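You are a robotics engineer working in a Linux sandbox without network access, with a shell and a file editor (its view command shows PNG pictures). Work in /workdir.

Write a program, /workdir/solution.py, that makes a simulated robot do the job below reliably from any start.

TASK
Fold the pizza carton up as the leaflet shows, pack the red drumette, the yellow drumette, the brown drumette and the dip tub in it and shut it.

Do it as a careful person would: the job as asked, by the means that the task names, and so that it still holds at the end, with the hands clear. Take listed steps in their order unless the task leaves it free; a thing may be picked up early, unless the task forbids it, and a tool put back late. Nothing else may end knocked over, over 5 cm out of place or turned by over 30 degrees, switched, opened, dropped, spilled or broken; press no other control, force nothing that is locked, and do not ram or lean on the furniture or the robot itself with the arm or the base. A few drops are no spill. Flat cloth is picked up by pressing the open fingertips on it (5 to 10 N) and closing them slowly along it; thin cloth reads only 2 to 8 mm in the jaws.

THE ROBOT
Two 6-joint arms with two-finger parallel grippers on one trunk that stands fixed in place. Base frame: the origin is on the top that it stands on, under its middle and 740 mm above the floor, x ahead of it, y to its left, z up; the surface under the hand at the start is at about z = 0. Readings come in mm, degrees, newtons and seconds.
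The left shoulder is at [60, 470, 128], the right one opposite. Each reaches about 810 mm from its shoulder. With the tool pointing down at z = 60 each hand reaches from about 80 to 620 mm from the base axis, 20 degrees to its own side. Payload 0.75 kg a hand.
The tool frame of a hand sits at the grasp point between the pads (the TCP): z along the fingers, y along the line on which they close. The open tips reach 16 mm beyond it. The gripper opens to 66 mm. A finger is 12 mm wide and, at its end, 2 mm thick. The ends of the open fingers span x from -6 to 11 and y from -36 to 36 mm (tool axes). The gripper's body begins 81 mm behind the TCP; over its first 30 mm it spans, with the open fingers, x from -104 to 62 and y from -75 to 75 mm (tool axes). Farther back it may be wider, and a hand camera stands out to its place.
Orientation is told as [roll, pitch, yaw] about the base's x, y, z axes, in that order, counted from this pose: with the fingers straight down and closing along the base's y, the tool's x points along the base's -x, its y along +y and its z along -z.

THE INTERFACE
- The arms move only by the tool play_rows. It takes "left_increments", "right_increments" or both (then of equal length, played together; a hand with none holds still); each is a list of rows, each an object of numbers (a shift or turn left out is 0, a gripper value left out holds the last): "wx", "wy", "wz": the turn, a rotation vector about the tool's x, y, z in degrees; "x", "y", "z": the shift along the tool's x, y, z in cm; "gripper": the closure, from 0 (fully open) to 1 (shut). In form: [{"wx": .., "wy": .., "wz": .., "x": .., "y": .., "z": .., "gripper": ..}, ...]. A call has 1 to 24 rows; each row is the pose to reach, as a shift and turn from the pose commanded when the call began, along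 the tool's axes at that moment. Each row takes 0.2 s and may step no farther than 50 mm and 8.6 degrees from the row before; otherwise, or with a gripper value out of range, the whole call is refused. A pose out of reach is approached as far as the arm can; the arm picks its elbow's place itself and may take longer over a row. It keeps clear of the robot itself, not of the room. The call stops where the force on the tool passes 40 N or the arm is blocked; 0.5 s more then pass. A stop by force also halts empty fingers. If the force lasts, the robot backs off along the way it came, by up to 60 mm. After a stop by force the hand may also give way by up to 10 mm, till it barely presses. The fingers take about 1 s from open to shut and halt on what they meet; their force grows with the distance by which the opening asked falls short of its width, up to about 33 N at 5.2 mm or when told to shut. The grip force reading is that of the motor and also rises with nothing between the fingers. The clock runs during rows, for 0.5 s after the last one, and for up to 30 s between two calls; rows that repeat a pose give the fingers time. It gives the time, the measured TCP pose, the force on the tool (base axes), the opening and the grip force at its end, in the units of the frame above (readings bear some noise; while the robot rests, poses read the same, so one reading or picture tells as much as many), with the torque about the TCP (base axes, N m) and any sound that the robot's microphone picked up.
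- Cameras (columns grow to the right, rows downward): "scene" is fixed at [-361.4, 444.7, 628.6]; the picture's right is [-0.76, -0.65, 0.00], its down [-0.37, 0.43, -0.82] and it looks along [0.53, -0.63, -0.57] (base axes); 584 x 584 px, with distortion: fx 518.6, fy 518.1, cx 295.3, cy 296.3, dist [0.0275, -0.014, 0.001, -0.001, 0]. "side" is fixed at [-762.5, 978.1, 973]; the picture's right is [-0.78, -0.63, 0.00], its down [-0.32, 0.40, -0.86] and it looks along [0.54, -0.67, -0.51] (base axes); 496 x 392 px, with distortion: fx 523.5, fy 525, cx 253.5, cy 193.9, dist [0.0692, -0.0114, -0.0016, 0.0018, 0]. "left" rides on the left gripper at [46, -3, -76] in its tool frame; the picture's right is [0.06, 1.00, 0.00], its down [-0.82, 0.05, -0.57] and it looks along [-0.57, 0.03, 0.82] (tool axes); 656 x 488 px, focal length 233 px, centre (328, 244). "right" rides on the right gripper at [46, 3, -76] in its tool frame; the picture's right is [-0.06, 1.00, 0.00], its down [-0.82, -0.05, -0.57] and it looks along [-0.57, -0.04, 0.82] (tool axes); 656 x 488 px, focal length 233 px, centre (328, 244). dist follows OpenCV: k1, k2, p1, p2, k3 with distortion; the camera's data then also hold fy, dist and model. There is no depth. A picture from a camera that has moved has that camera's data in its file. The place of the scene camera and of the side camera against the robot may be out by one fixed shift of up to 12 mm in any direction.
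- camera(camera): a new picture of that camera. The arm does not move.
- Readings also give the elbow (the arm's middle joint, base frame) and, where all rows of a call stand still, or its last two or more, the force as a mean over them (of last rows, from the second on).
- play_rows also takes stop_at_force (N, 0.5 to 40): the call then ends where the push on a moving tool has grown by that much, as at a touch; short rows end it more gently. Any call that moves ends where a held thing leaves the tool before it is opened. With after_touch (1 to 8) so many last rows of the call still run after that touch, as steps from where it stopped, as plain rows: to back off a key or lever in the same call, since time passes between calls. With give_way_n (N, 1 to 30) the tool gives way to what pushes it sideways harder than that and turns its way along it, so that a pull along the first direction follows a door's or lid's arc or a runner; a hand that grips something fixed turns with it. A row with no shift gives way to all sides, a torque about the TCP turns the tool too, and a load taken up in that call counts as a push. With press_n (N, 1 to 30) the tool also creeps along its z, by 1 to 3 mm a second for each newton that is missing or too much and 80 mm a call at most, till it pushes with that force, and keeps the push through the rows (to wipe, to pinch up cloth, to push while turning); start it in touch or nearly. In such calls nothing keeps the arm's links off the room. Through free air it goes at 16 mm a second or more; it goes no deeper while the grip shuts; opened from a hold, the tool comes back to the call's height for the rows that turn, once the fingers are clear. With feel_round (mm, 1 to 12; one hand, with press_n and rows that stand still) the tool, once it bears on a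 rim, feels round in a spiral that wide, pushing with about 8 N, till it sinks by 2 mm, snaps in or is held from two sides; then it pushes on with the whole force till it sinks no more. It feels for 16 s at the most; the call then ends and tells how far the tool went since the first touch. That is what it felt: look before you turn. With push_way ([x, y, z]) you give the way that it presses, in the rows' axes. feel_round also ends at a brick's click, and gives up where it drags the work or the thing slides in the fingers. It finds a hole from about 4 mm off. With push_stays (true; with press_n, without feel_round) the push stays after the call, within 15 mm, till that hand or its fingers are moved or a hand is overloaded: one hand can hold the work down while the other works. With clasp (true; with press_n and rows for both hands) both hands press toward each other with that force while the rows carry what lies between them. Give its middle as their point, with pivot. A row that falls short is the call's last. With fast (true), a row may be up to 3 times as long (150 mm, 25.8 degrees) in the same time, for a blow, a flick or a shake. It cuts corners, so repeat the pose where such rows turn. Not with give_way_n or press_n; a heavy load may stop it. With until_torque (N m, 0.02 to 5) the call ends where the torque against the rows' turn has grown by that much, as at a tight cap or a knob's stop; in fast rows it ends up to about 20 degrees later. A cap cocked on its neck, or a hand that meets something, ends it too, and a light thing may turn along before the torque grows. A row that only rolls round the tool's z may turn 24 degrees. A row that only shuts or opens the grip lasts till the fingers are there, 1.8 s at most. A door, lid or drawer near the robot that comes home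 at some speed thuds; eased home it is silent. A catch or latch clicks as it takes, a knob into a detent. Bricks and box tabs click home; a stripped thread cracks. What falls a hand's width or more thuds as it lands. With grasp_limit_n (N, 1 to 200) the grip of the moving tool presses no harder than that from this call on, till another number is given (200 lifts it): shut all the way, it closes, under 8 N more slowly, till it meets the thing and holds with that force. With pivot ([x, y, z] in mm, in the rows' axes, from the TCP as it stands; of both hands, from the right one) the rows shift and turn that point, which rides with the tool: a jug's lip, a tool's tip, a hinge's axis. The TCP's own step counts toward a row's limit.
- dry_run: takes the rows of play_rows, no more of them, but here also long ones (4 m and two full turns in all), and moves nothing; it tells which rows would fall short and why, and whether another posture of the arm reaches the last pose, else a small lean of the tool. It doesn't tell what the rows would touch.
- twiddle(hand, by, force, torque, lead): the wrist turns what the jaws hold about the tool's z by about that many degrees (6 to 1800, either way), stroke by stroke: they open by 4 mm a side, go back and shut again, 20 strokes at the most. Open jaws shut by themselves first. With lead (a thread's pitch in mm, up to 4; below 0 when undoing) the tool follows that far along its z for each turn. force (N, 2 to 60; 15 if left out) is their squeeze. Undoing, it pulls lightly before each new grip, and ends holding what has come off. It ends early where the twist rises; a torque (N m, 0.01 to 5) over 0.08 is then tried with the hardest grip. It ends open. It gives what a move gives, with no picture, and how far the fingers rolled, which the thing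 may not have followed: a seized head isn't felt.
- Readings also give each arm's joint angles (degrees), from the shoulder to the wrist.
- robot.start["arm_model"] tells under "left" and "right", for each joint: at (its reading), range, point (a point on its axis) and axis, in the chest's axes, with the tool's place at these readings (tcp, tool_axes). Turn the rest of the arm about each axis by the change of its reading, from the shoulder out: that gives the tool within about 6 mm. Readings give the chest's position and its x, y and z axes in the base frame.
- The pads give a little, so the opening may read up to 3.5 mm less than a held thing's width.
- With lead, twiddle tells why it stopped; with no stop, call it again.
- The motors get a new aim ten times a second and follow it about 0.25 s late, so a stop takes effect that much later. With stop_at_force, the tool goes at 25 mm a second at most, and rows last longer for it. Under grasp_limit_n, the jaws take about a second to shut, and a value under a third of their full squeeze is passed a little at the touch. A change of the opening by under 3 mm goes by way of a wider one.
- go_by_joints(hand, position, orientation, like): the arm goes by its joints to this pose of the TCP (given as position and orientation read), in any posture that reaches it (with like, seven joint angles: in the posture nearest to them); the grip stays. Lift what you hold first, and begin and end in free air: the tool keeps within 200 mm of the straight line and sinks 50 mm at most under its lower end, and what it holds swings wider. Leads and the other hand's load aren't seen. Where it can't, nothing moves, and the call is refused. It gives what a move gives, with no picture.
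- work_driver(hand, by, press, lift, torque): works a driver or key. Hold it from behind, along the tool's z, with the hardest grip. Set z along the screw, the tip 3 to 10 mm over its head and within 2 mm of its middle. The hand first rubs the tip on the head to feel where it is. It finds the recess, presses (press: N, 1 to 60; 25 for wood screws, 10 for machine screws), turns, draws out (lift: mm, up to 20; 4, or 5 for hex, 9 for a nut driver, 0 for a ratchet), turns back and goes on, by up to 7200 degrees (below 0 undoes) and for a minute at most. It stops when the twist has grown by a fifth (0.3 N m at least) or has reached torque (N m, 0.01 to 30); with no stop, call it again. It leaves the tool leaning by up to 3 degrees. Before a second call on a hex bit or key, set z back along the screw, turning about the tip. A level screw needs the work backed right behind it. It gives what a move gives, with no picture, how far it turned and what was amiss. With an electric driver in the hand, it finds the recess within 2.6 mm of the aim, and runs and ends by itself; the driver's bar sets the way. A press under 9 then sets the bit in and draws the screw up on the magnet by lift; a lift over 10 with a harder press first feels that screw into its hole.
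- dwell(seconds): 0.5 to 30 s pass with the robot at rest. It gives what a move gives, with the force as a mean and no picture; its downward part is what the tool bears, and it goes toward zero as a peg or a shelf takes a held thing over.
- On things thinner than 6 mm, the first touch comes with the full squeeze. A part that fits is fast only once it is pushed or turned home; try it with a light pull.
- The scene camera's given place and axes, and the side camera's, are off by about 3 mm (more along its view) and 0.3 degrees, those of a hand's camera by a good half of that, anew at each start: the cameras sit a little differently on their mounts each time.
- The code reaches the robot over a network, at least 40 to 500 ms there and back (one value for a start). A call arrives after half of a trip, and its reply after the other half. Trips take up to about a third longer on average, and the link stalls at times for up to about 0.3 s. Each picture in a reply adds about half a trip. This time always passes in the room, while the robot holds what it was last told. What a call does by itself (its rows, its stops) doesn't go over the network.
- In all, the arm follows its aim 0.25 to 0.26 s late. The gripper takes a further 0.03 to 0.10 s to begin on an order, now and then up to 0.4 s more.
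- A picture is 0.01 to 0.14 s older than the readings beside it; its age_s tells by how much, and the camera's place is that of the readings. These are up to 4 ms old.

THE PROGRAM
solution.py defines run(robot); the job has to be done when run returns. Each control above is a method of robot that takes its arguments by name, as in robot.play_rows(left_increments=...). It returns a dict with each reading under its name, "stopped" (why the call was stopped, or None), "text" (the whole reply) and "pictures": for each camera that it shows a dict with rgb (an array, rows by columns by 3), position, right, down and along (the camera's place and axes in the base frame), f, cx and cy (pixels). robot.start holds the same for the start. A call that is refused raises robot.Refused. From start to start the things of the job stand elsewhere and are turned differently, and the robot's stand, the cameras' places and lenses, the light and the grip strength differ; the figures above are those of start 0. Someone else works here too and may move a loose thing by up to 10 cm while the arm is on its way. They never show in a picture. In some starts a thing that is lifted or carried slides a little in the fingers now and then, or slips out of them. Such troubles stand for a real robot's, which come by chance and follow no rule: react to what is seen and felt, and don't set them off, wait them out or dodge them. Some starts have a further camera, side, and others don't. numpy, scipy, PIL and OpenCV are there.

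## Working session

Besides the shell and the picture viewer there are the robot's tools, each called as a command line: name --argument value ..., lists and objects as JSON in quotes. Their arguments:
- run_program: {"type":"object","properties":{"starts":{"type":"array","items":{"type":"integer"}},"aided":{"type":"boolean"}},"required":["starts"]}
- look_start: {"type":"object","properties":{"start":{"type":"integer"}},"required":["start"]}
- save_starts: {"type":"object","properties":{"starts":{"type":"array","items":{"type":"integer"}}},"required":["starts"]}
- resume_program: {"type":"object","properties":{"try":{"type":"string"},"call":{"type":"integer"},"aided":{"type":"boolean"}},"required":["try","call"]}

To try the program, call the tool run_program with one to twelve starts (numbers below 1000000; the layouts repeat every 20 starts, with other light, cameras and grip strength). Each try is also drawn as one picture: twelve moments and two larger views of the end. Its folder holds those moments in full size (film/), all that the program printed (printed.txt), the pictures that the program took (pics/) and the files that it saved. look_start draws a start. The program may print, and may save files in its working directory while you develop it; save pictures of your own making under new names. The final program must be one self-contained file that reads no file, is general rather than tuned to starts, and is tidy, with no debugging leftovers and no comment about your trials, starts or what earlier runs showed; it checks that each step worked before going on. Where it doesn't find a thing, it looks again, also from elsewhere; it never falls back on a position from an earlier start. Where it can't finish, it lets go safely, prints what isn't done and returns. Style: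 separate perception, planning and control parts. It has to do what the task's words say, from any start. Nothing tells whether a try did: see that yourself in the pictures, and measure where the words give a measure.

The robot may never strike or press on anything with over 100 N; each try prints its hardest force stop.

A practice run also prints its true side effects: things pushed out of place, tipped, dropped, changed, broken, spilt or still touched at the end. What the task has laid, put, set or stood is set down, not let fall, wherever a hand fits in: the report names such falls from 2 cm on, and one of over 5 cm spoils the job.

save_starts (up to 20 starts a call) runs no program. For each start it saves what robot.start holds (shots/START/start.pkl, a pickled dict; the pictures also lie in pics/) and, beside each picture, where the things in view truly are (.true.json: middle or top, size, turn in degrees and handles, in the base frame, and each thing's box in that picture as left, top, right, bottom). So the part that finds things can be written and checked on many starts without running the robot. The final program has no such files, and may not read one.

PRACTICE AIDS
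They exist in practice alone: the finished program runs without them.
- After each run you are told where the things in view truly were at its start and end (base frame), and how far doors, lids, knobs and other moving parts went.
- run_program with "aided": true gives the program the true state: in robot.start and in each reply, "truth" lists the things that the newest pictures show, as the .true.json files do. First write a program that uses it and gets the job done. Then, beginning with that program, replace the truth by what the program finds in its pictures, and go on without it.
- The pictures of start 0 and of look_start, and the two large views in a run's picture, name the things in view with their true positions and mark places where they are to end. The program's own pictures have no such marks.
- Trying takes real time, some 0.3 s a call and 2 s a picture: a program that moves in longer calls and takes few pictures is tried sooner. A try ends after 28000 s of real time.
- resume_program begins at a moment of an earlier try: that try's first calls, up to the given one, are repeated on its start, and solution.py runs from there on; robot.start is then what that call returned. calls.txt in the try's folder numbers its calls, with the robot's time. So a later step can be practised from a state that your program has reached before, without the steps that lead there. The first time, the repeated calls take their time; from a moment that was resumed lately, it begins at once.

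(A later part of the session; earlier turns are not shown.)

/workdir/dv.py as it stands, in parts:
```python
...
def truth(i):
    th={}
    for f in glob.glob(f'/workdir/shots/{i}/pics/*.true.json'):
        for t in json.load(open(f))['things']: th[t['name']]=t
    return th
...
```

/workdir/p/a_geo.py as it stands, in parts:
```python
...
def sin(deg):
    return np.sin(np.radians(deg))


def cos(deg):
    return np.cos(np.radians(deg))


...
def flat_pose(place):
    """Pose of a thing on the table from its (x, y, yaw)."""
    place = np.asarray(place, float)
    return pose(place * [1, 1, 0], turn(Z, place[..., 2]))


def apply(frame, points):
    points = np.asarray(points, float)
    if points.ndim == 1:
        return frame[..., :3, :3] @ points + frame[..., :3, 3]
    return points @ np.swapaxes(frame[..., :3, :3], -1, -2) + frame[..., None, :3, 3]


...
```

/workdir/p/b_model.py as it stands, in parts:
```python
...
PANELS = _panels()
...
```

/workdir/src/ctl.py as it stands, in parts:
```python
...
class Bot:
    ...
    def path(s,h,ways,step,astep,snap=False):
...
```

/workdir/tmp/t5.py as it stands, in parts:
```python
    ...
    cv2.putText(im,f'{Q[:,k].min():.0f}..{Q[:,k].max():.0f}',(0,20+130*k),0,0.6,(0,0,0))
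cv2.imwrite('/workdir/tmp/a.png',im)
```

```bash
cd /workdir && cat src/ctl.py src/fold0.py
```

```text
HANDS=('left','right'); OPEN=66.0; R0=np.diag([-1.,1.,-1.])
def pose(p,R=np.eye(3)):
    T=np.eye(4); T[:3,:3]=R; T[:3,3]=p; return T
def turn(axis,deg):
    axis=np.asarray(axis,float); return Rot.from_rotvec(axis/np.linalg.norm(axis)*deg,degrees=True).as_matrix()
def rotvec(R): return Rot.from_matrix(R).as_rotvec(degrees=True)
inv=np.linalg.inv
def f1(v): return '['+' '.join(f'{x:.1f}' for x in v)+']'
def read_pose(r,h): return pose(r[h+'_position'],Rot.from_euler('xyz',r[h+'_orientation'],degrees=True).as_matrix()@R0)
def cam_pose(pic): return pose(pic['position'],Rot.from_matrix(np.c_[pic['right'],pic['down'],pic['along']]).as_matrix())
def lag(h,q,way):
    T,P,A=fk(h,q,True); masses=((P[2],.5,2),(P[3],.5,3),((P[3]+T[:3,3])/2,1.,6))
    L=np.array([sum(m*np.cross(p-P[j],[0,0,-1])@A[j] for p,m,last in masses if j<last) for j in range(6)])/600
    return np.array([0,-1,-.5,-2.5,-.7,0])*L+way*(np.array([.17,.37,.18,.13,.24,.23])+np.array([0,.54,.34,0,0,0])*np.abs(L))
GIVE=np.array([.44,.21,.22,.55,.25,2.2])
def spring(h,q,force,at=(3,0,15.5)):
    T,P,A=fk(h,q,True); p=xf(T,np.array(at,float))
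    return GIVE*np.array([np.cross((p-P[j])/1000,force)@A[j] for j in range(6)])
class Estimate:
    """state: per hand 6 joint offsets, 3 camera shift, 3 base shift; carton x,y,yaw"""
    def __init__(s,start):
        s.mount={h:inv(read_pose(start,h))@cam_pose(start['pictures'][h]) for h in HANDS}
        s.x=np.zeros(27); arm=[.5,.4,.4,2.5,.7,3.,1.2,1.2,.8,2.,2.,1.]
        s.P=np.diag(np.array(arm*2+[30,30,10.])**2)
    def part(s,h,x=None): x=s.x if x is None else x; i=12*HANDS.index(h); return x[i:i+6],x[i+6:i+9],x[i+9:i+12]
    def tool(s,h,q,x=None):
        dq,_,b=s.part(h,x); T=fk(h,q+dq); T[:3,3]+=b; return T
    def joints(s,h,T):
        dq,_,b=s.part(h); T=T.copy(); T[:3,3]-=b; q=ik(h,T); return None if q is None else q-dq
    def camera(s,h,q,x=None):
        M=s.mount[h].copy(); M[:3,3]+=s.part(h,x)[1]; return s.tool(h,q,x)@M
    def carton(s,x=None):
        x=s.x if x is None else x; return pose([x[24],x[25],0],_rz(x[26]))
    def loosen(s,mm,deg): s.P[24:,24:]+=np.diag([mm*mm,mm*mm,deg*deg])
    def predict(s,h,q):
        f=lambda x: inv(s.camera(h,q,x))@s.carton(x); T=f(s.x); about=inv(s.mount[h])[:3,3]
        def diff(T2):
            D=T2@inv(T); return np.r_[xf(D,about)-about,rotvec(D[:3,:3])]
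        H=np.stack([diff(f(s.x+0.01*e))/0.01 for e in np.eye(27)],1)
        return T,H,about,diff
    def update(s,H,e,R):
        S=H@s.P@H.T+R; K=s.P@H.T@inv(S); s.x=s.x+K@e; s.P=s.P-K@S@K.T; return float(e@inv(S)@e)
LOG=open('log.txt','w')
def log(*a): print(*a,file=LOG,flush=True)
SHORT={'left side':'LS','right side':'RS','left front ear':'LFE','right front ear':'RFE','left back ear':'LBE','right back ear':'RBE','front wall':'FW','wall top':'WT','inner wall':'IW','back wall':'BW','lid':'LID','lid flap':'FL','left lid wing':'LW','right lid wing':'RW'}
class Bot:
    def __init__(s,robot):
        s.r=robot; s.last=robot.start; s.th={}; s.n=0; s.ff=1.; s.push={h:0. for h in HANDS}; s.push0={h:0. for h in HANDS}; s.at={h:(3,0,15.5) for h in HANDS}; s.est=Estimate(robot.start); s.note(robot.start)
        s.cmd={h:read_pose(s.last,h) for h in HANDS}; s.goal={h:s.tool(h) for h in HANDS}; s.w={h:OPEN for h in HANDS}; s.way={h:np.zeros(6) for h in HANDS}; s.qg={h:s.q(h) for h in HANDS}
    def note(s,r):
        if 'left_position' in r: s.last=r
        s.now={}
        for t in r.get('truth') or []: s.th[t['name']]=t; s.now[t['name']]=t
    def ang(s,k): return s.th['pizza carton '+{v:k for k,v in SHORT.items()}[k]]['now']
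    def tr(s):
        o=''; t=s.now.get('pizza carton')
        if t: o+=f"C{[int(x) for x in t['centre']]} y{t['yaw']:.0f} "+(f"t{t['tilt']} " if t['tilt'] else '')
        for k,v in SHORT.items():
            t=s.now.get('pizza carton '+k)
            if t and abs(t['now'])>1.5: o+=f"{v}{t['now']:.0f} "
        return o
    def q(s,h): return ik(h,read_pose(s.last,h))
    def tool(s,h): return s.est.tool(h,s.q(h))
    def cam(s,c):
        r=s.r.camera(camera=c); s.n+=1; s.note(r); return r['pictures'][c]
    def look(s,h,loosen=(0,0)):
        s.est.loosen(*loosen); pic=s.cam(h); v=View(pic)
        q=ik(h,cam_pose(pic)@inv(s.est.mount[h]))
        T,H,about,diff=s.est.predict(h,q); sig=np.sqrt(np.diag(H@s.est.P@H.T))+[1,1,1,.4,.4,.4]
        T2,qual,n,info=align(v,T,sig,about)
        if T2 is None or qual<0.3: log(s.n,'look failed',qual,n); return
        m=s.est.update(H,diff(T2),info['cov']+np.diag([.4,.4,.4,.15,.15,.15])**2)
        log(s.n,f'look {h} q{qual:.2f} n{n:.0f} m{m:.1f} d{f1(diff(T2))} carton{f1(s.est.x[24:])}',s.tr())
        for k in HANDS: s.goal[k]=s.est.tool(k,s.qg[k])
    def jump(s,h,T):
        q=s.est.joints(h,T)
        if q is None or margin(h,fk(h,q))<1: raise RuntimeError(f'jump: {h} out of reach {q}')
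        s.way[h]=np.clip((q-s.q(h))/0.3,-1,1); C=fk(h,q+lag(h,q,s.way[h])); qc=ik(h,C)
        r=s.r.go_by_joints(hand=h,position=[float(x) for x in C[:3,3]],orientation=[float(x) for x in Rot.from_matrix(C[:3,:3]@R0).as_euler('xyz',degrees=True)],like=[float(x) for x in np.insert(qc,2,0)])
        s.note(r); s.n+=1; s.cmd[h]=C; s.goal[h]=T; s.qg[h]=q; log(s.n,'jump',s.state(h),s.tr(),r['stopped'] or '')
    def state(s,h):
        r=s.last; Ci=inv(s.est.carton()); T=s.tool(h); e=Ci[:3,:3]@(T[:3,3]-s.goal[h][:3,3])
        return f" {h[0].upper()}{f1((Ci@T)[:3,3])} e{f1(e)} r{f1(Ci[:3,:3]@rotvec(T[:3,:3]@s.goal[h][:3,:3].T))} F{f1(Ci[:3,:3]@r[h+'_wrist_force'])} o{r[h+'_opening']} g{r[h+'_gripper_force']}"
    def path(s,h,ways,step,astep,snap=False):
        T,w=s.goal[h],s.w[h]; out=[]
        for way in ways:
            T1=T if way[0] is None else way[0]; w1=w if len(way)<2 or way[1] is None else way[1]; st=way[2] if len(way)>2 else step
            rv=rotvec(T[:3,:3].T@T1[:3,:3]); d=T1[:3,3]-T[:3,3]
            n=int(max(1,np.ceil(np.linalg.norm(d)/st-1e-6),np.ceil(np.linalg.norm(rv)/astep)))
            out+=[(pose(T[:3,3]+d*i/n,T[:3,:3]@Rot.from_rotvec(rv*i/n,degrees=True).as_matrix()),w1 if w1==0 or snap else w+(w1-w)*i/n) for i in range(1,n+1)]
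            T,w=T1,w1
        return out
    def go(s,tag='',step=25,astep=6,left=None,right=None,quiet=False,**opt):
        P={h:s.path(h,w,step,astep) for h,w in(('left',left),('right',right)) if w}
        n=max(map(len,P.values())); Q={}
        for h in P:
            P[h]+=[P[h][-1]]*(n-len(P[h])); Q[h]=[s.est.joints(h,T) for T,_ in P[h]]
            for q in Q[h]:
                if q is None or (q<LIM[:,0]+1).any() or (q>LIM[:,1]-1).any(): raise RuntimeError(f'{tag}: {h} out of reach {q}')
        for i in range(0,n,24):
            a={}; ends={}
            for h in P:
                rows=[]; w0=s.w[h]
                for q,(T,w) in zip(Q[h][i:i+24],P[h][i:i+24]):
                    s.push0[h]+=np.clip(s.push[h]-s.push0[h],-12,6)
                    s.way[h]=np.clip(s.way[h]+(q-s.qg[h])/0.15,-1,1); s.qg[h]=q
                    C=fk(h,q+lag(h,q,s.way[h]*s.ff)+spring(h,q,[0,0,-s.push0[h]],s.at[h])); D=inv(s.cmd[h])@C
                    row=dict(zip(('wx','wy','wz','x','y','z'),map(float,np.r_[rotvec(D[:3,:3]),D[:3,3]/10])))
                    if abs(w-w0)>1e-6: row['gripper']=float(np.clip(1-w/OPEN,0,1)); w0=w
                    rows.append(row)
                a[h+'_increments']=rows; ends[h]=(C,T,w)
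            r=s.r.play_rows(**a,**opt); s.n+=1; s.note(r); o=f'{s.n} {tag}'
            for h in P:
                s.cmd[h],s.goal[h],s.w[h]=ends[h]; o+=s.state(h)
            extra={k:str(v)[:100] for k,v in r.items() if k not in('text','truth','pictures','time_s') and not k.startswith(('left_','right_','chest','left joints','right joints','stops so','stopped in')) and v}
            if not quiet or extra: log(o,s.tr(),extra or '')
            if r['stopped']:
                for h in P: s.cmd[h]=read_pose(r,h); s.goal[h]=s.tool(h); s.qg[h]=s.q(h); s.push0[h]=0
                break
        return r
def bear(b,h,target,at=(3,0,15.5)):
    b.at[h]=at; b.push[h]=max(b.push[h],0.5*target); out=[]
    for k in range(6):
        r=b.go('',quiet=True,**{h:[(None,)]*(2+int(np.ceil(abs(b.push[h]-b.push0[h])/6)))}); F=r[h+'_wrist_force'][2]; out.append((round(b.push[h]),F))
        if abs(F-target)<3: break
        b.push[h]+=np.clip((target-F)*0.8,-8,8)
    log('bear',out)
def travel(b,tag='',**goals):
    """joint-space move; goals: hand=(T,width)"""
    W={}
    for h,g in goals.items():
        qa,qb=ik(h,b.goal[h]),ik(h,g[0])
        if qb is None: raise RuntimeError(f'{tag}: {h} out of reach')
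        n=1
        while True:
            Ts=[fk(h,qa+(qb-qa)*i/n) for i in range(n+1)]
            if all(np.linalg.norm(A[:3,3]-B[:3,3])<40 and np.linalg.norm(rotvec(A[:3,:3].T@B[:3,:3]))<7.4 for A,B in zip(Ts,Ts[1:])): break
            n+=1
        W[h]=[(T,g[1] if len(g)>1 else None,45) for T in Ts[1:]]
    return b.go(tag,quiet=True,**W)
def down(yaw=0,lean=0,towards=0):
    """tool pointing down, turned by yaw, the fingers leaning by lean towards the heading towards"""
    return turn([np.sin(np.radians(towards)),-np.cos(np.radians(towards)),0],lean)@_rz(yaw)@R0
def tip(p,R,off=(3,0,15.5)): return pose(np.asarray(p,float)-R@np.array(off,float),R)
def init(b):
    t=b.th['pizza carton']; b.est.x[24:]=[*t['centre'][:2],t['yaw']]; b.est.P[24:,24:]=np.diag([9,9,1.])
EDGE={'LS':((-91.5,0),180,48),'RS':((91.5,0),0,48),'LW':((-86.5,232),180,37.5),'RW':((86.5,232),0,37.5),'FL':((0,298.3),90,37.7),'IW':((0,-141.2),-90,45.3)}
class Crease:
    """frame of a crease: x outward, y along, z up"""
    def __init__(s,b,name,h='right',flip=None,along=0):
        s.b,s.name,s.h=b,name,h; p,hd,s.L=EDGE[name]; s.F=b.est.carton()@pose([*p,0],_rz(hd))@pose([0,along,0]); s.d=61-s.L
        best=max((min(margin(h,s.P(a,50,yaw=y)) for a in(-3,20,40)),y) for y in(90,270)); s.yaw=best[1] if flip is None else flip; log(name,'margin',best)
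    def P(s,phi,w=66,z=3,x=None,yaw=None):
        R=turn([0,-1,0],phi)@down(yaw or s.yaw); sg=-np.sign(R[0,1])
        return s.F@tip([-s.d if x is None else x,0,z],R,(3,sg*w/2,15.5))
    def G(s,th,r=25):
        R=turn([0,-1,0],th-90); return s.F@pose(np.array([0,0,1.5])+R@[0,0,r],R@down(s.yaw))
    def go(s,tag,ways,press=None,**k):
        b=s.b
        if press: k.update(press_n=press,push_stays=True,push_way=[float(v) for v in b.goal[s.h][:3,:3].T@[0,0,-1]])
        r=b.go(tag,quiet=True,**{s.h:ways},**k); T=inv(s.F)@b.tool(s.h); h=s.h
        log(tag,f"roll {np.degrees(np.arcsin(T[0,2])):.1f} p{f1(T[:3,3])} {b.tr()} o{r[h+'_opening']} g{r[h+'_gripper_force']} Fz{r[h+'_wrist_force'][2]} M{(s.F[:3,:3].T@r[h+'_wrist_torque'])[1]:.2f}")
        return r[h+'_opening']
    def inner(s,w): return (3,-np.sign(s.P(0)[:3,1]@s.F[:3,0])*w/2,15.5)
    def Q(s,phi,w,x,z):
        T=s.P(phi,w,z,x); return T@pose([0,2*s.inner(w)[1],0])
    def lift(s,lean=-4.5,hard=13,press=24,drag=8,d=2.5,shove=5,strokes=((24,10),(45,14),(45,6))):
        P=s.P; Q=s.Q; b=s.b; h=s.h; w=s.L+d; b.jump(h,Q(lean,w+10,s.L+8,70))
        b.go('down',quiet=True,**{h:[(Q(lean,w+10,s.L+8,12),w+10),(None,w),(Q(lean,w,s.L+8,3),w,4),(Q(lean,w,s.L+8,0),w,1.5),(Q(lean,w,s.L-shove,0),w,3)]})
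        s.d=d+shove; b.at[h]=s.inner(w); b.push[h]=press
        s.go('press',[(P(-2.8,w),w)]+[(None,)]*4,astep=1)
        for top,back in strokes:
            w0=w; w=s.go('hard',[(P(-2.8,w-3),0),(None,)],grasp_limit_n=hard); s.d+=drag
            w=s.go('roll',[(P(top,w),0)],astep=4)
            s.go('back',[(P(back,w),0),(P(back-6,w+7),w+7),(P(-2.8,w+7),w+7)],astep=6); w+=7
        return w
    def leave(s):
        b=s.b; T=b.goal[s.h].copy(); T[2,3]+=70; b.push[s.h]=0
        b.go('up',quiet=True,**{s.h:[(None,66),(None,),(T,66)]},grasp_limit_n=200)
```

```bash
cd /workdir && cat src/vis0.py src/vis1.py && cat exp/e13.py exp/e15.py && cat dv.py mont.py mk.sh last.sh && cat shots/4/pics/000_scene.true.json | head -c 5000; ls shots/4 shots/4/pics
```

```text
import numpy as np, cv2
from scipy.spatial.transform import Rotation as Rot
CARD=3.0
def mirror(pts): return [(-x,y) for x,y in pts]
def _panels():
    P={}
    def add(n,parent,hinge,axis,poly): P[n]=dict(parent=parent,hinge=np.array([*hinge,CARD/2]),axis=np.array(axis,float),poly=np.array(poly,float))
    def rect(x,y0,y1): return [(-x,y0),(x,y0),(x,y1),(-x,y1)]
    add('base',None,(0,0),(1,0,0),rect(91.5,-86.5,86.5))
    for s,k in((1,'R'),(-1,'L')):
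        m=(lambda p:p) if s>0 else mirror
        add(k+'S','base',(s*91.5,0),(0,-s,0),m([(91.5,-83.2),(139.5,-83.2),(139.5,83.2),(91.5,83.2)]))
        add(k+'FE',k+'S',(0,-83.2),(-1,0,0),m([(94.5,-83.2),(138.5,-83.2),(138.5,-121),(129,-142),(94.5,-142)]))
        add(k+'BE',k+'S',(0,83.2),(1,0,0),m([(94.5,83.2),(138.5,83.2),(138.5,119),(129,138.5),(94.5,138.5)]))
    add('FW','base',(0,-86.5),(-1,0,0),rect(91.5,-134.5,-86.5))
    add('WT','FW',(0,-134.5),(-1,0,0),rect(88,-141.2,-134.5))
    add('IW','WT',(0,-141.2),(-1,0,0),rect(88,-186.5,-141.2))
    add('BW','base',(0,86.5),(1,0,0),rect(91.5,86.5,134.5))
    add('LID','BW',(0,134.5),(1,0,0),rect(86.5,134.5,298.3))
    add('FL','LID',(0,298.3),(1,0,0),[(-82,298.3),(82,298.3),(71,336),(-71,336)])
    for s,k in((1,'R'),(-1,'L')):
        m=(lambda p:p) if s>0 else mirror
        add(k+'W','LID',(s*86.5,0),(0,-s,0),m([(86.5,141),(98,146),(112,162),(124,186),(124,278),(86.5,294)]))
    return P
PANELS=_panels()
def panel_frames(angles):
    """4x4 place of every panel (flat-blank coordinates -> carton frame)."""
    F={}
    for n,p in PANELS.items():
        if p['parent'] is None: F[n]=np.eye(4); continue
        T=np.eye(4); a=np.radians(angles.get(n,0.))
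        if a:
            k=p['axis']; K=np.array([[0,-k[2],k[1]],[k[2],0,-k[0]],[-k[1],k[0],0]])
            T[:3,:3]=np.eye(3)+np.sin(a)*K+(1-np.cos(a))*K@K; T[:3,3]=p['hinge']-T[:3,:3]@p['hinge']
        F[n]=F[p['parent']]@T
    return F
def _marks():
    M=[]
    def line(panel,kind,a,b,inward=None):
        a,b=np.array(a,float),np.array(b,float); n=max(1,round(np.linalg.norm(b-a)/24))
        for i in range(n): M.append((panel,kind,a+(b-a)*i/n,a+(b-a)*(i+1)/n))
    def rim(panel,pts):
        c=PANELS[panel]['poly'].mean(0)
        for a,b in zip(pts[:-1],pts[1:]):
            d=np.subtract(b,a); e=c-a
            line(panel,'rim',*((a,b) if d[0]*e[1]-d[1]*e[0]>0 else (b,a)))
    for s,k in((1,'R'),(-1,'L')):
        m=(lambda p:p) if s>0 else mirror
        line('base','crease',(s*91.5,-78),(s*91.5,78))
        line(k+'S','crease',(s*97,-83.2),(s*136,-83.2)); line(k+'S','crease',(s*97,83.2),(s*136,83.2))
        line('LID','crease',(s*86.5,148),(s*86.5,290))
        line('base','slot',(s*34,-79.3),(s*67,-79.3))
        line('FW','slit',(s*93,-88),(s*93,-133)); line('BW','slit',(s*93,88),(s*93,133))
        rim(k+'S',m([(139.5,-82),(139.5,82)]))
        rim(k+'FE',m([(138.5,-85),(138.5,-121),(129,-142),(96,-142)]))
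        rim(k+'BE',m([(138.5,85),(138.5,119),(129,138.5),(108,138.5)]))
        rim('IW',m([(88,-146),(88,-186.5),(69,-186.5)])); rim('IW',m([(65,-189.5),(34,-189.5)]))
        rim(k+'W',m([(112,162),(124,186),(124,278),(88,293.4)]))
        rim('FL',m([(82,300),(71,336)]))
    rim('IW',[(-30,-186.5),(30,-186.5)]); rim('FL',[(-70,336),(70,336)])
    line('base','crease',(-28,-86.5),(28,-86.5)); line('base','crease',(-88,86.5),(88,86.5))
    line('WT','double',(-85,-137.85),(85,-137.85))
    line('BW','crease',(-84,134.5),(84,134.5)); line('LID','crease',(-80,298.3),(80,298.3))
    return M
MARKS=_marks()
class View:
    def __init__(s,pic):
        s.pic=pic
        f=cv2.GaussianBlur(pic['rgb'].astype(np.float32),(0,0),0.7)+3
        L=np.log(f); s.grey=L.mean(2); s.chroma=(L[...,0]-L[...,1])-0.15*(L[...,1]-L[...,2])
        warm=(L[...,0]-L[...,2]>0.25)&(f[...,0]>40)
        s.level=np.median(s.grey[warm]) if warm.sum()>500 else np.median(s.grey)
        dark=(s.grey<s.level-0.85).astype(np.uint8)
        dark=cv2.morphologyEx(dark,cv2.MORPH_OPEN,np.ones((9,9),np.uint8))
        s.clear=1-cv2.dilate(dark,np.ones((7,7),np.uint8)).astype(np.float32)
        s.T=np.eye(4); s.T[:3,:3]=np.c_[pic['right'],pic['down'],pic['along']]; s.T[:3,:3]=Rot.from_matrix(s.T[:3,:3]).as_matrix(); s.T[:3,3]=pic['position']
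    def pix(s,P):
        p=s.pic; z=np.maximum(P[...,2],5); x=P[...,0]/z; y=P[...,1]/z
        if 'dist' in p:
            k1,k2,p1,p2,k3=p['dist']; r2=np.minimum(x*x+y*y,1.5); k=1+k1*r2+k2*r2*r2+k3*r2**3
            x,y=x*k+2*p1*x*y+p2*(r2+2*x*x), y*k+p1*(r2+2*y*y)+2*p2*x*y
        return np.stack([p['f']*x+p['cx']-0.5,p.get('fy',p['f'])*y+p['cy']-0.5],-1)
def se3(v,about=np.zeros(3)):
    T=np.eye(4); T[:3,:3]=Rot.from_rotvec(v[3:6],degrees=True).as_matrix(); T[:3,3]=v[:3]+about-T[:3,:3]@about; return T
def xf(T,P): return P@T[:3,:3].T+T[:3,3]
from scipy.ndimage import gaussian_filter1d, map_coordinates, maximum_filter1d
def responses(view,A,B,Q,kinds,reach):
    """A,B ends of marks, Q 1 mm inward of the middle (camera frame)."""
    a,b,q=view.pix(A),view.pix(B),view.pix(Q); mid=view.pix((A+B)/2)
    d=b-a; ln=np.linalg.norm(d,axis=1); n=np.c_[-d[:,1],d[:,0]]/np.maximum(ln,1e-6)[:,None]
    sc=((q-mid)*n).sum(1); n*=np.sign(sc)[:,None]; sc=np.abs(sc)
    pad=14; off=np.arange(-reach-pad,reach+pad+0.01,0.5); t=np.linspace(0.05,0.95,12)
    G=a[:,None,None]+d[:,None,None]*t[None,:,None,None]+n[:,None,None]*off[None,None,:,None]
    N=len(A); gx,gy=[G[...,i].reshape(N*12,-1).astype(np.float32) for i in(0,1)]
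    get=lambda im,mode=cv2.BORDER_REPLICATE: cv2.remap(im,gx,gy,cv2.INTER_LINEAR,borderMode=mode).reshape(N,12,-1).mean(1)
    grey,chroma,clear=get(view.grey),get(view.chroma),get(view.clear,cv2.BORDER_CONSTANT)
    R=np.zeros_like(grey); sm=lambda x,sg,o=0: gaussian_filter1d(x,2*sg,order=o,mode='nearest')
    for i,k in enumerate(kinds):
        if k=='rim':
            c=-sm(chroma[i],1.5,1)*2*1.5*2.5/0.035; g=np.abs(sm(grey[i],1.0,1))*2*2.5/0.10
            r=np.tanh(np.maximum(c,0))*(0.7+0.3*np.tanh(g))
        else:
            w={'crease':1.8,'double':4.0,'slit':1.0,'slot':2.0}[k]; sg=np.clip(w*sc[i],1.0,6)
            v=sm(grey[i],sg); sh=int(round(2*2.2*sg)); l=np.roll(v,sh)-v; rr=np.roll(v,-sh)-v
            r=np.tanh(np.maximum(np.minimum(l,rr)*0.6+0.2*(l+rr)*(np.minimum(l,rr)>0),0)/{'crease':0.06,'double':0.05,'slit':0.15,'slot':0.25}[k])
            r*={'crease':0.8,'double':0.6,'slit':1.3,'slot':1.5}[k]
        R[i]=r
    ok=(-maximum_filter1d(-clear,9,axis=1))>0.9
    R=np.where(ok,R,0)[:,2*pad:-2*pad]; ok=ok[:,2*pad:-2*pad]
    w=np.clip(ln/14,0,1)*(A[:,2]>15)*(B[:,2]>15)*(sc>0.12)
    return mid,n,R*w[:,None],ok*w[:,None]
def align(view,T,sig,about,rng=np.random.default_rng(0),stages=((36,3.0,1500),(14,1.5,300),(6,0.7,0),(4,0.5,0))):
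    """T: carton->camera."""
    A=np.array([[*m[2],CARD] for m in MARKS]); B=np.array([[*m[3],CARD] for m in MARKS]); kinds=[m[1] for m in MARKS]
    D=(B-A)/np.linalg.norm(B-A,axis=1)[:,None]; Mid=(A+B)/2; Q=Mid+np.c_[-D[:,1],D[:,0],0*D[:,0]]
    x=np.zeros(6); place=lambda x: se3(x*sig,about)@T
    for reach,blur,nh in stages:
        Tx=place(x)
        mid,n,R,ok=responses(view,xf(Tx,A),xf(Tx,B),xf(Tx,Q),kinds,reach)
        J=np.stack([((view.pix(xf(place(x+0.01*e),Mid))-mid)*n).sum(1)/0.01 for e in np.eye(6)],1)
        use=ok.max(1)>0; J,R,ok=J[use],R[use],ok[use]
        if len(J)<5: return None,0,0,None
        off=np.arange(-reach,reach+0.01,0.5)
        R=R+(ok.max(1,keepdims=True)-ok)*0.15
        H=np.vstack([np.zeros(6),rng.normal(size=(nh,6))*(1 if reach>20 else 0.25)])
        for bl,keep in((blur*2,60),(blur,12),(blur/2,1)):
            Rb=gaussian_filter1d(R,2*bl,axis=1,mode='nearest'); rows=np.arange(len(J))
            def score(H): return Rb[rows,np.clip(np.rint((H@J.T+reach)*2).astype(int),0,len(off)-1)].sum(1)-0.25*((H+x)**2).sum(1)
            H=H[np.argsort(-score(H))[:keep*2 if keep>1 else 4]]
            for it in range(8):
                e=H@J.T; K=np.exp(-0.5*((off[None,None]-e[...,None])/(bl+0.3))**2)*R[None]**2
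                w=K.sum(2); tgt=(K*off).sum(2)/(w+1e-9); w=w/((bl+0.3)*5); w=w/(w+0.1)/(0.5+0.3*bl)**2
                Hs=np.einsum('hn,ni,nj->hij',w,J,J)+np.eye(6)
                H=np.linalg.solve(Hs,((w*tgt)@J-x)[...,None])[...,0]
            o=np.argsort(-score(H))[:keep]; H=H[o]; Hs=Hs[o]; w=w[o]; res=(tgt-H[:1]@J.T)[o]
        x=x+H[0]
    idx=np.clip(np.rint((H[0]@J.T+reach)*2).astype(int),0,len(off)-1)
    seen=ok[rows,idx]; q=(R[rows,idx]*(seen>0)).sum()/max(seen.sum(),1)
    return place(x),q,seen.sum(),dict(cov=np.linalg.inv(Hs[0])*np.outer(sig,sig),x=x,use=np.nonzero(use)[0],res=res[0],w=w[0],J=J)
def draw(view,T,angles={},s=2):
    im=cv2.resize(np.clip(view.pic['rgb']*(150/np.exp(view.level)),0,255).astype(np.uint8),None,fx=s,fy=s,interpolation=cv2.INTER_CUBIC)
    F=panel_frames(angles)
    for n,p in PANELS.items():
        P=np.c_[p['poly'],np.full(len(p['poly']),CARD)]
        for a,b in zip(P,np.roll(P,1,0)):
            L=xf(T@F[n],np.linspace(a,b,max(2,int(np.linalg.norm(a-b)/4)))); L=L[L[:,2]>10]
            for u,v in (view.pix(L)+0.5)*s-0.5:
                if 0<u<im.shape[1] and 0<v<im.shape[0]: cv2.circle(im,(int(round(u)),int(round(v))),1,(0,0,255),-1)
    return im
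def sync(b):
    t=b.th['pizza carton']; b.est.x[24:]=[*t['centre'][:2],t['yaw']]
def run(robot):
    b=Bot(robot); init(b); b.est.P[24:,24:]=np.diag([.2,.2,.1]); C=b.est.carton()
    for p,R in (((0,20,130),down(200,15,0)),((-40,0,90),down(130,10,-90)),((-60,30,90),down(290,15,90))):
        b.jump('right',C@pose(p,R)); b.look('right')
    c=Crease(b,'RS'); P=c.P; go=c.go
    w=c.lift()
    c.leave(); b.cam('right'); sync(b); c=Crease(b,'RS',flip=c.yaw); go=c.go
    G=lambda el,r=27,dx=0,dz=0: c.F@pose([dx,0,dz])@inv(c.F)@c.G(el,r+15.5)
    el=b.ang('RS')+20; G0=G; G=lambda el,r=18,dx=0,dz=0: G0(el,r,dx,dz)
    b.jump('right',G(el,70,0,20))
    go('in',[(G(el,70),34),(G(el),34,8)])
    go('shut',[(None,0)])
    if b.last['right_gripper_force']<29: return
    for top in (100,120,135,145):
        go(f'fold{top}',[(G(a),0) for a in range(45,top+1,5) if a>b.ang('RS')]+[(G(top),0)])
        go('hold',[(None,)]*10)
        back=int(0.62*(top-22))+5
        go('back',[(G(a),0) for a in range(top,back,-5)])
        go('open',[(None,30),(None,)])
        go('shut',[(None,0)])
    go('fold',[(G(a),0) for a in range(85,146,5)]+[(G(145),0)])
    robot.dwell(seconds=30)
    go('back',[(G(a),0) for a in range(147,88,-5)])
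    go('open',[(None,30),(None,)])
    for k in range(3):
        b.note(robot.dwell(seconds=20)); go('wait',[(None,)])
    c.leave(); b.cam('right')
def sync(b):
    t=b.th['pizza carton']; b.est.x[24:]=[*t['centre'][:2],t['yaw']]
def trial(b,name,lean=-4.5,hard=13,press=20,drag=12,d=2.5,shove=5,along=0,h='right',steps=(5,10,15,20,25,30,35,40)):
    s=Crease(b,name,h,along=along); P=s.P; Q=s.Q; w=s.L+d; out=[]
    def go(ways,**k):
        r=b.go('',quiet=True,**{h:ways},**k); T=inv(s.F)@b.tool(h); i=xf(T,np.array(s.inner(r[h+'_opening'])))
        out.append(f"r{np.degrees(np.arcsin(T[0,2])):.0f} a{b.ang(name):.0f} o{r[h+'_opening']} g{r[h+'_gripper_force']:.0f} F{r[h+'_wrist_force'][2]:.0f} z{i[2]:.1f}")
        return r[h+'_opening']
    b.jump(h,Q(lean,w+10,s.L+8,70))
    b.go('down',quiet=True,**{h:[(Q(lean,w+10,s.L+8,12),w+10),(None,w),(Q(lean,w,s.L+8,3),w,4),(Q(lean,w,s.L+8,0),w,1.5)]})
    go([(Q(lean,w,s.L-shove,0),w,3)])
    d0=s.d=d+shove; b.at[h]=s.inner(w); b.push[h]=press
    go([(P(-2.8,w),w)]+[(None,)]*4,astep=1)
    w=go([(None,0),(None,)],grasp_limit_n=hard)
    for a in steps:
        w=go([(P(a,w,3,-d0-drag*(a+3)/40),0)],astep=4)
        if w<s.L-10: break
    log(name,lean,hard,press,drag,d,'|',' | '.join(out))
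    s.d+=drag
    if w>s.L-10: go([(P(20,w),0),(P(12,62),62)],astep=6)
    s.leave(); b.cam(h); sync(b); log(b.tr())
def run(robot):
    b=Bot(robot); init(b); b.est.P[24:,24:]=np.diag([.2,.2,.1]); C=b.est.carton()
    for p,R in (((0,20,130),down(200,15,0)),((-40,0,90),down(130,10,-90)),((-60,30,90),down(290,15,90))):
        b.jump('right',C@pose(p,R)); b.look('right')
    trial(b,'RS',press=24); trial(b,'LS',press=24,hard=16); trial(b,'IW',press=24,hard=16)
import json,pickle,glob,numpy as np,cv2
def truth(i):
    th={}
    for f in glob.glob(f'/workdir/shots/{i}/pics/*.true.json'):
        for t in json.load(open(f))['things']: th[t['name']]=t
    return th
def start(i): return pickle.load(open(f'/workdir/shots/{i}/start.pkl','rb'))
def loadpic(f):
    p=json.load(open(f[:-4]+'.json')); p={k:(np.array(v) if isinstance(v,list) else v) for k,v in p.items()}
    p['rgb']=cv2.imread(f)[:,:,::-1].copy(); return p
def proj(p,P):
    P=np.asarray(P,float); d=P-p['position']
    z=d@p['along']; x=d@p['right']/z; y=d@p['down']/z
    if 'dist' in p:
        k1,k2,p1,p2,k3=p['dist']; r2=x*x+y*y; k=1+k1*r2+k2*r2*r2+k3*r2**3
        x,y=x*k+2*p1*x*y+p2*(r2+2*x*x), y*k+p1*(r2+2*y*y)+2*p2*x*y
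    return np.stack([p['f']*x+p['cx'],p.get('fy',p['f'])*y+p['cy']],-1)
def rect(p,c,yaw,xr,yr,s,z=3):
    xs=np.arange(xr[0],xr[1],1/s); ys=np.arange(yr[1],yr[0],-1/s)
    X,Y=np.meshgrid(xs,ys); a=np.radians(yaw)
    P=np.stack([c[0]+X*np.cos(a)-Y*np.sin(a),c[1]+X*np.sin(a)+Y*np.cos(a),0*X+z],-1)
    uv=proj(p,P).astype(np.float32)
    return cv2.remap(p['rgb'],uv[...,0],uv[...,1],cv2.INTER_CUBIC)
def save(f,im): cv2.imwrite(f,np.ascontiguousarray(im[:,:,::-1]))
import sys
from PIL import Image, ImageDraw
def mont(files,out,cols=2,scale=1.0):
    ims=[Image.open(f).convert('RGB') for f in files]
    w=int(max(i.width for i in ims)*scale); h=int(max(i.height for i in ims)*scale)
    rows=(len(ims)+cols-1)//cols
    W=Image.new('RGB',(w*cols,h*rows))
    for k,(im,f) in enumerate(zip(ims,files)):
        im=im.resize((int(im.width*scale),int(im.height*scale)),Image.LANCZOS)
        ImageDraw.Draw(im).text((3,3),f.split('/')[-1][:-4],fill=(255,255,0))
        W.paste(im,(w*(k%cols),h*(k//cols)))
    W.save(out)
if __name__=='__main__':
    mont(sys.argv[3:],'/workdir/tmp/m.png',int(sys.argv[1]),float(sys.argv[2]))
#!/bin/bash
cd /workdir; cat "$@" > solution.py; python3 -m py_compile solution.py
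#!/bin/bash
ls -d /workdir/runs/* | sort -t/ -k4 -n | tail -1
{"time_s": 0.0, "things": [{"name": "pizza carton", "centre": [124.0, -210.0, 2.0], "size": [183.0, 173.0, 3.0], "yaw": 151.0, "tilt": 0, "foot_top_z": [0.0, 3.0], "box": [260, 174, 407, 298]}, {"name": "red drumette", "centre": [114.0, 234.0, 18.0], "size": [82.0, 37.0, 28.0], "yaw": -21.0, "tilt": 0, "foot_top_z": [4.0, 32.0], "box": [173, 445, 219, 497]}, {"name": "pizza carton inside", "top": [123.0, -212.0, 3.0], "size": [156.0, 136.0], "yaw": 151.0}, {"name": "yellow drumette", "centre": [95.0, 175.0, 19.0], "size": [82.0, 37.0, 29.0], "yaw": 161.0, "tilt": 0, "foot_top_z": [4.0, 33.0], "box": [203, 412, 251, 463]}, {"name": "brown drumette", "centre": [78.0, 116.0, 18.0], "size": [82.0, 36.0, 28.0], "yaw": -13.0, "tilt": 0, "foot_top_z": [4.0, 32.0], "box": [237, 387, 286, 430]}, {"name": "dip tub", "centre": [271.0, 67.0, 17.0], "size": [52.0, 52.0, 33.0], "yaw": 92.0, "tilt": 0, "foot_top_z": [0.0, 33.0], "box": [146, 303, 182, 339]}, {"name": "leaflet", "centre": [491.0, -135.0, 133.0], "size": [420.0, 193.0, 265.0], "yaw": -103.0, "tilt": 0, "foot_top_z": [0.0, 265.0], "box": [-3, -1, 248, 292]}, {"name": "pizza carton left front ear", "centre": [280.0, -168.0, 2.0], "handles": [[282.0, -143.0, 2.0]], "moves": "turns", "axis": [0.88, -0.48, 0.0], "pivot": [266.0, -194.0, 2.0], "now": -0.0, "shut_open": [90.0, 0.0], "box": [221, 198, 260, 231]}, {"name": "pizza carton left side", "centre": [225.0, -266.0, 2.0], "moves": "turns", "axis": [-0.48, -0.88, 0.0], "pivot": [204.0, -255.0, 2.0], "now": 0.0, "shut_open": [90.0, 0.0], "box": [247, 157, 342, 217]}, {"name": "pizza carton wall top", "centre": [191.0, -89.0, 2.0], "moves": "turns", "axis": [0.88, -0.48, 0.0], "pivot": [189.0, -93.0, 2.0], "now":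 -0.0, "shut_open": [90.0, 0.0], "box": [233, 231, 294, 313]}, {"name": "pizza carton inner wall", "centre": [204.0, -66.0, 2.0], "handles": [[212.0, -52.0, 2.0]], "moves": "turns", "axis": [0.88, -0.48, 0.0], "pivot": [193.0, -87.0, 2.0], "now": 0.0, "shut_open": [90.0, 0.0], "box": [209, 233, 290, 326]}, {"name": "pizza carton front wall", "centre": [178.0, -113.0, 2.0], "moves": "turns", "axis": [0.88, -0.48, 0.0], "pivot": [166.0, -135.0, 2.0], "now": -0.0, "shut_open": [90.0, 0.0], "box": [234, 218, 320, 313]}, {"name": "pizza carton left back ear", "centre": [172.0, -363.0, 2.0], "handles": [[154.0, -376.0, 2.0]], "moves": "turns", "axis": [-0.88, 0.48, 0.0], "pivot": [186.0, -339.0, 2.0], "now": 0.0, "shut_open": [90.0, 0.0], "box": [327, 148, 366, 173]}, {"name": "oblong dish", "centre": [95.0, 175.0, 6.0], "size": [125.0, 200.0, 12.0], "yaw": -17.0, "tilt": 0, "foot_top_z": [0.0, 12.0], "box": [147, 366, 306, 521]}, {"name": "pizza carton right front ear", "centre": [77.0, -56.0, 2.0], "handles": [[92.0, -38.0, 2.0]], "moves": "turns", "axis": [0.88, -0.48, 0.0], "pivot": [63.0, -81.0, 2.0], "now": -0.0, "shut_open": [90.0, 0.0], "box": [291, 298, 338, 333]}, {"name": "pizza carton back wall", "centre": [71.0, -307.0, 2.0], "moves": "turns", "axis": [-0.88, 0.48, 0.0], "pivot": [82.0, -286.0, 2.0], "now": -0.0, "shut_open": [90.0, 0.0], "box": [343, 162, 430, 247]}]}shots/4:
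pics
start.pkl

shots/4/pics:
000_left.json
000_left.png
000_left.true.json
000_right.json
000_right.png
000_right.true.json
000_scene.json
000_scene.png
000_scene.true.json
000_side.json
000_side.png
000_side.true.json
```

View /workdir/start0/pics/000_scene.png

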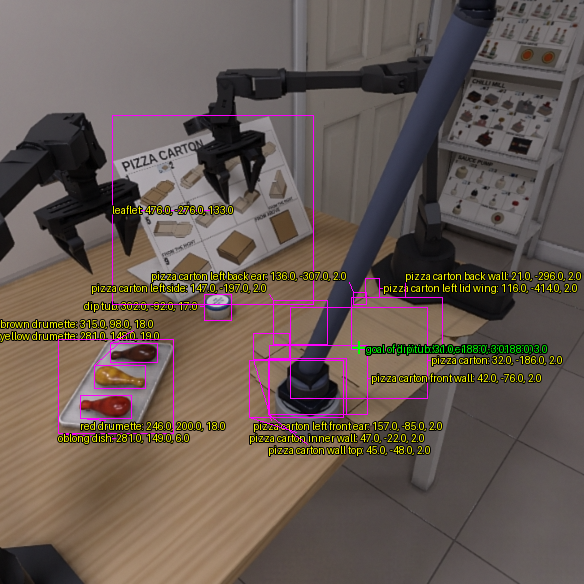

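```bash
cd /workdir && ls -t tmp pics | head -80; ls runs; cat runs/002/calls.txt | head -20; ls runs/002/pics
```

```text
tmp:
t9.py
a.png
t8.py
log.txt
t7.py
m.png
t6.py
t5.py
t4.py
t3.py
cal_out.pkl
010_start3.png
010_start17.png
t2.py
t1.py
scenes18.png
scenes12.png
scenes6.png
scenes0.png

pics:
002_start0
003_start17
004_start17
005_start17
006_start17
007_start17
008_start0
009_start0
010_start17
010_start3
011_start17
012_start17
013_start17
013_start37
014_start17
015_start17
016_start0
017_start0
018_start0
019_start17
020_start17
021_start17
022_start17
023_start17
024_start17
025_start17
026_start17
027_start17
028_start17
029_start17
030_start17
031_start17
032_start17
033_start17
034_start17
035_start17cat: runs/002/calls.txt: No such file or directory
ls: cannot access 'runs/002/pics': No such file or directory
```

```bash
cd /workdir && ls runs | head; ls pics/002_start0 pics/003_start17; ls runs/* | head -30; ./last.sh
```

```text
002_start0
003_start17
004_start17
005_start17
006_start17
007_start17
008_start0
009_start0
010_start17
010_start3
runs/002_start0:
calls.txt
film
film.png
pics
printed.txt
solution.py

runs/003_start17:
calls.txt
film
film.png
log.txt
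pics
printed.txt
solution.py

runs/004_start17:
calls.txt
film
film.png
log.txt
pics
printed.txt
solution.py

runs/005_start17:
calls.txt
film
film.png
/workdir/runs/035_start17ls: cannot access 'pics/002_start0': No such file or directory
ls: cannot access 'pics/003_start17': No such file or directory
```

```bash
cd /workdir && ls runs/002_start0/pics runs/003_start17/pics | head -60; ls -la pics | head -5; python3 -c "
import dv
for k,t in dv.truth(4).items(): print({a:b for a,b in t.items() if a not in ('box',)})
" | tail -14
```

```text
runs/002_start0/pics:
000_left.json
000_left.png
000_right.json
000_right.png
000_scene.json
000_scene.png
000_side.json
000_side.png
002_right.json
002_right.png
005_right.json
005_right.png
008_left.json
008_left.png
009_scene.json
009_scene.png

runs/003_start17/pics:
000_left.json
000_left.png
000_right.json
000_right.png
000_scene.json
000_scene.png
000_side.json
000_side.png
002_right.json
002_right.png
004_right.json
004_right.png
005_scene.json
005_scene.png
015_right.json
015_right.png
016_scene.json
016_scene.png
018_scene.json
018_scene.png
020_scene.json
020_scene.png
022_scene.json
022_scene.png
024_scene.json
024_scene.png
026_scene.json
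026_scene.png
total 8
drwxr-xr-x  2 agent agent 4096 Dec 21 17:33 .
drwxr-xr-x 11 agent agent 4096 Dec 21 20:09 ..
{'name': 'pizza carton inside', 'top': [123.0, -212.0, 3.0], 'size': [156.0, 136.0], 'yaw': 151.0}
{'name': 'yellow drumette', 'centre': [95.0, 175.0, 19.0], 'size': [82.0, 37.0, 29.0], 'yaw': 161.0, 'tilt': 0, 'foot_top_z': [4.0, 33.0]}
{'name': 'brown drumette', 'centre': [78.0, 116.0, 18.0], 'size': [82.0, 36.0, 28.0], 'yaw': -13.0, 'tilt': 0, 'foot_top_z': [4.0, 32.0]}
{'name': 'dip tub', 'centre': [271.0, 67.0, 17.0], 'size': [52.0, 52.0, 33.0], 'yaw': 92.0, 'tilt': 0, 'foot_top_z': [0.0, 33.0]}
{'name': 'leaflet', 'centre': [491.0, -135.0, 133.0], 'size': [420.0, 193.0, 265.0], 'yaw': -103.0, 'tilt': 0, 'foot_top_z': [0.0, 265.0]}
{'name': 'pizza carton left front ear', 'centre': [280.0, -168.0, 2.0], 'handles': [[282.0, -143.0, 2.0]], 'moves': 'turns', 'axis': [0.88, -0.48, 0.0], 'pivot': [266.0, -194.0, 2.0], 'now': -0.0, 'shut_open': [90.0, 0.0]}
{'name': 'pizza carton left side', 'centre': [225.0, -266.0, 2.0], 'moves': 'turns', 'axis': [-0.48, -0.88, 0.0], 'pivot': [204.0, -255.0, 2.0], 'now': 0.0, 'shut_open': [90.0, 0.0]}
{'name': 'pizza carton wall top', 'centre': [191.0, -89.0, 2.0], 'moves': 'turns', 'axis': [0.88, -0.48, 0.0], 'pivot': [189.0, -93.0, 2.0], 'now': -0.0, 'shut_open': [90.0, 0.0]}
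{'name': 'pizza carton inner wall', 'centre': [204.0, -66.0, 2.0], 'handles': [[212.0, -52.0, 2.0]], 'moves': 'turns', 'axis': [0.88, -0.48, 0.0], 'pivot': [193.0, -87.0, 2.0], 'now': 0.0, 'shut_open': [90.0, 0.0]}
{'name': 'pizza carton front wall', 'centre': [178.0, -113.0, 2.0], 'moves': 'turns', 'axis': [0.88, -0.48, 0.0], 'pivot': [166.0, -135.0, 2.0], 'now': -0.0, 'shut_open': [90.0, 0.0]}
{'name': 'pizza carton left back ear', 'centre': [172.0, -363.0, 2.0], 'handles': [[154.0, -376.0, 2.0]], 'moves': 'turns', 'axis': [-0.88, 0.48, 0.0], 'pivot': [186.0, -339.0, 2.0], 'now': 0.0, 'shut_open': [90.0, 0.0]}
{'name': 'oblong dish', 'centre': [95.0, 175.0, 6.0], 'size': [125.0, 200.0, 12.0], 'yaw': -17.0, 'tilt': 0, 'foot_top_z': [0.0, 12.0]}
{'name': 'pizza carton right front ear', 'centre': [77.0, -56.0, 2.0], 'handles': [[92.0, -38.0, 2.0]], 'moves': 'turns', 'axis': [0.88, -0.48, 0.0], 'pivot': [63.0, -81.0, 2.0], 'now': -0.0, 'shut_open': [90.0, 0.0]}
{'name': 'pizza carton back wall', 'centre': [71.0, -307.0, 2.0], 'moves': 'turns', 'axis': [-0.88, 0.48, 0.0], 'pivot': [82.0, -286.0, 2.0], 'now': -0.0, 'shut_open': [90.0, 0.0]}
```

View /workdir/runs/002_start0/pics/005_right.png

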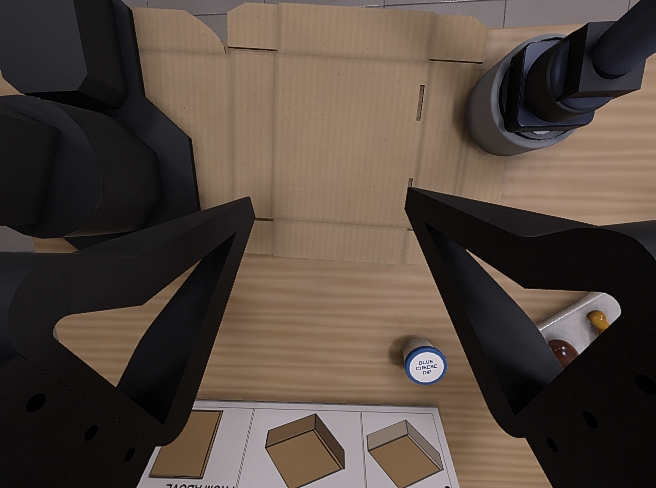

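View /workdir/runs/035_start17/film.png

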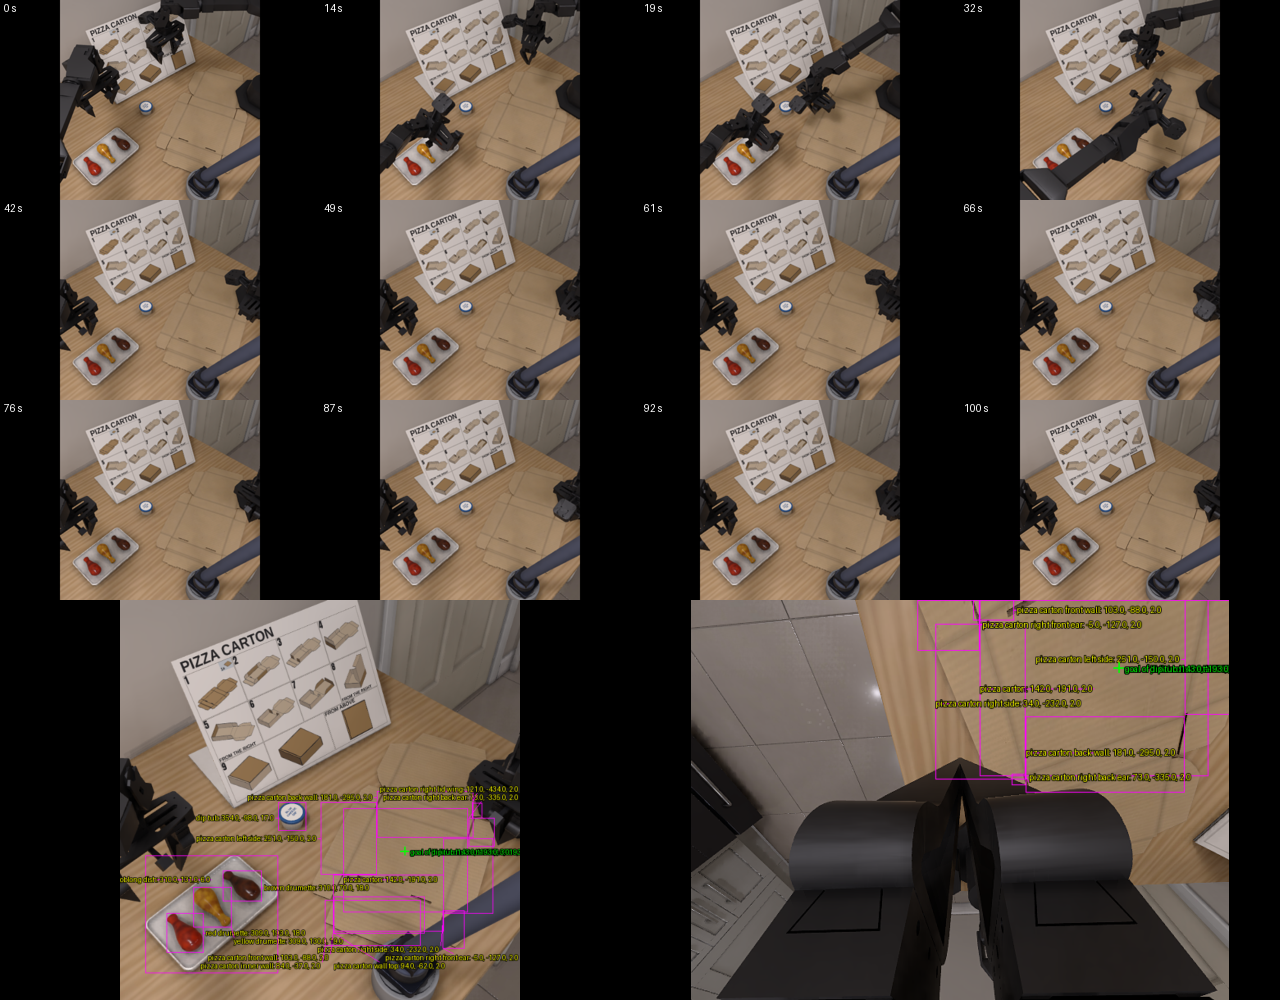

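```bash
cd /workdir && cat > tmp/lay.py <<'E'
import sys; sys.path.insert(0,'/workdir')
exec(open('/workdir/p/a_geo.py').read()+open('/workdir/p/b_model.py').read())
import dv
S=0.27
def px(p): p=np.asarray(p,float); return np.stack([(520-p[...,1])*S,(680-p[...,0])*S],-1)
def draw(i):
    im=np.full((int(860*S),int(1190*S),3),255,np.uint8); t=dv.truth(i)
    def poly(P,c,th=1): cv2.polylines(im,[px(P).round().astype(np.int32)],True,c,th,cv2.LINE_AA)
    def circ(c,r,col): a=np.arange(0,360,15); poly(np.c_[c[0]+r*cos(a),c[1]+r*sin(a)],col)
    circ((0,0),50,(0,0,0)); circ((60,-470),106,(0,0,0)); circ((60,470),106,(0,0,0)); poly(np.array([[-62,600],[-62,-700]]),(0,0,0))
    a=np.arange(0,360,3); poly(np.c_[60+595*cos(a),470+595*sin(a)],(200,200,255))
    c=t['pizza carton']; C=flat_pose([*c['centre'][:2],c['yaw']])
    for p in PANELS.values(): poly(apply(C,np.c_[p['outline'],0*p['outline'][:,0]]),(0,100,200))
    for n,col in(('leaflet',(0,150,0)),('oblong dish',(200,0,0)),('dip tub',(0,0,255))):
        if n in t:
            o=t[n]; s=np.array(o['size'][:2])/2; poly(apply(flat_pose([*o['centre'][:2],o['yaw']]),np.array([[s[0],s[1],0],[-s[0],s[1],0],[-s[0],-s[1],0],[s[0],-s[1],0]])),col,2)
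    cv2.putText(im,str(i),(5,20),0,.7,(0,0,0),2); cv2.rectangle(im,(0,0),(im.shape[1]-1,im.shape[0]-1),(128,128,128)); return im
cv2.imwrite('/workdir/tmp/a.png',np.vstack([np.hstack([draw(4*r+c) for c in range(4)]) for r in range(5)]))
E
python3 tmp/lay.py
```

```text
(no output)
```

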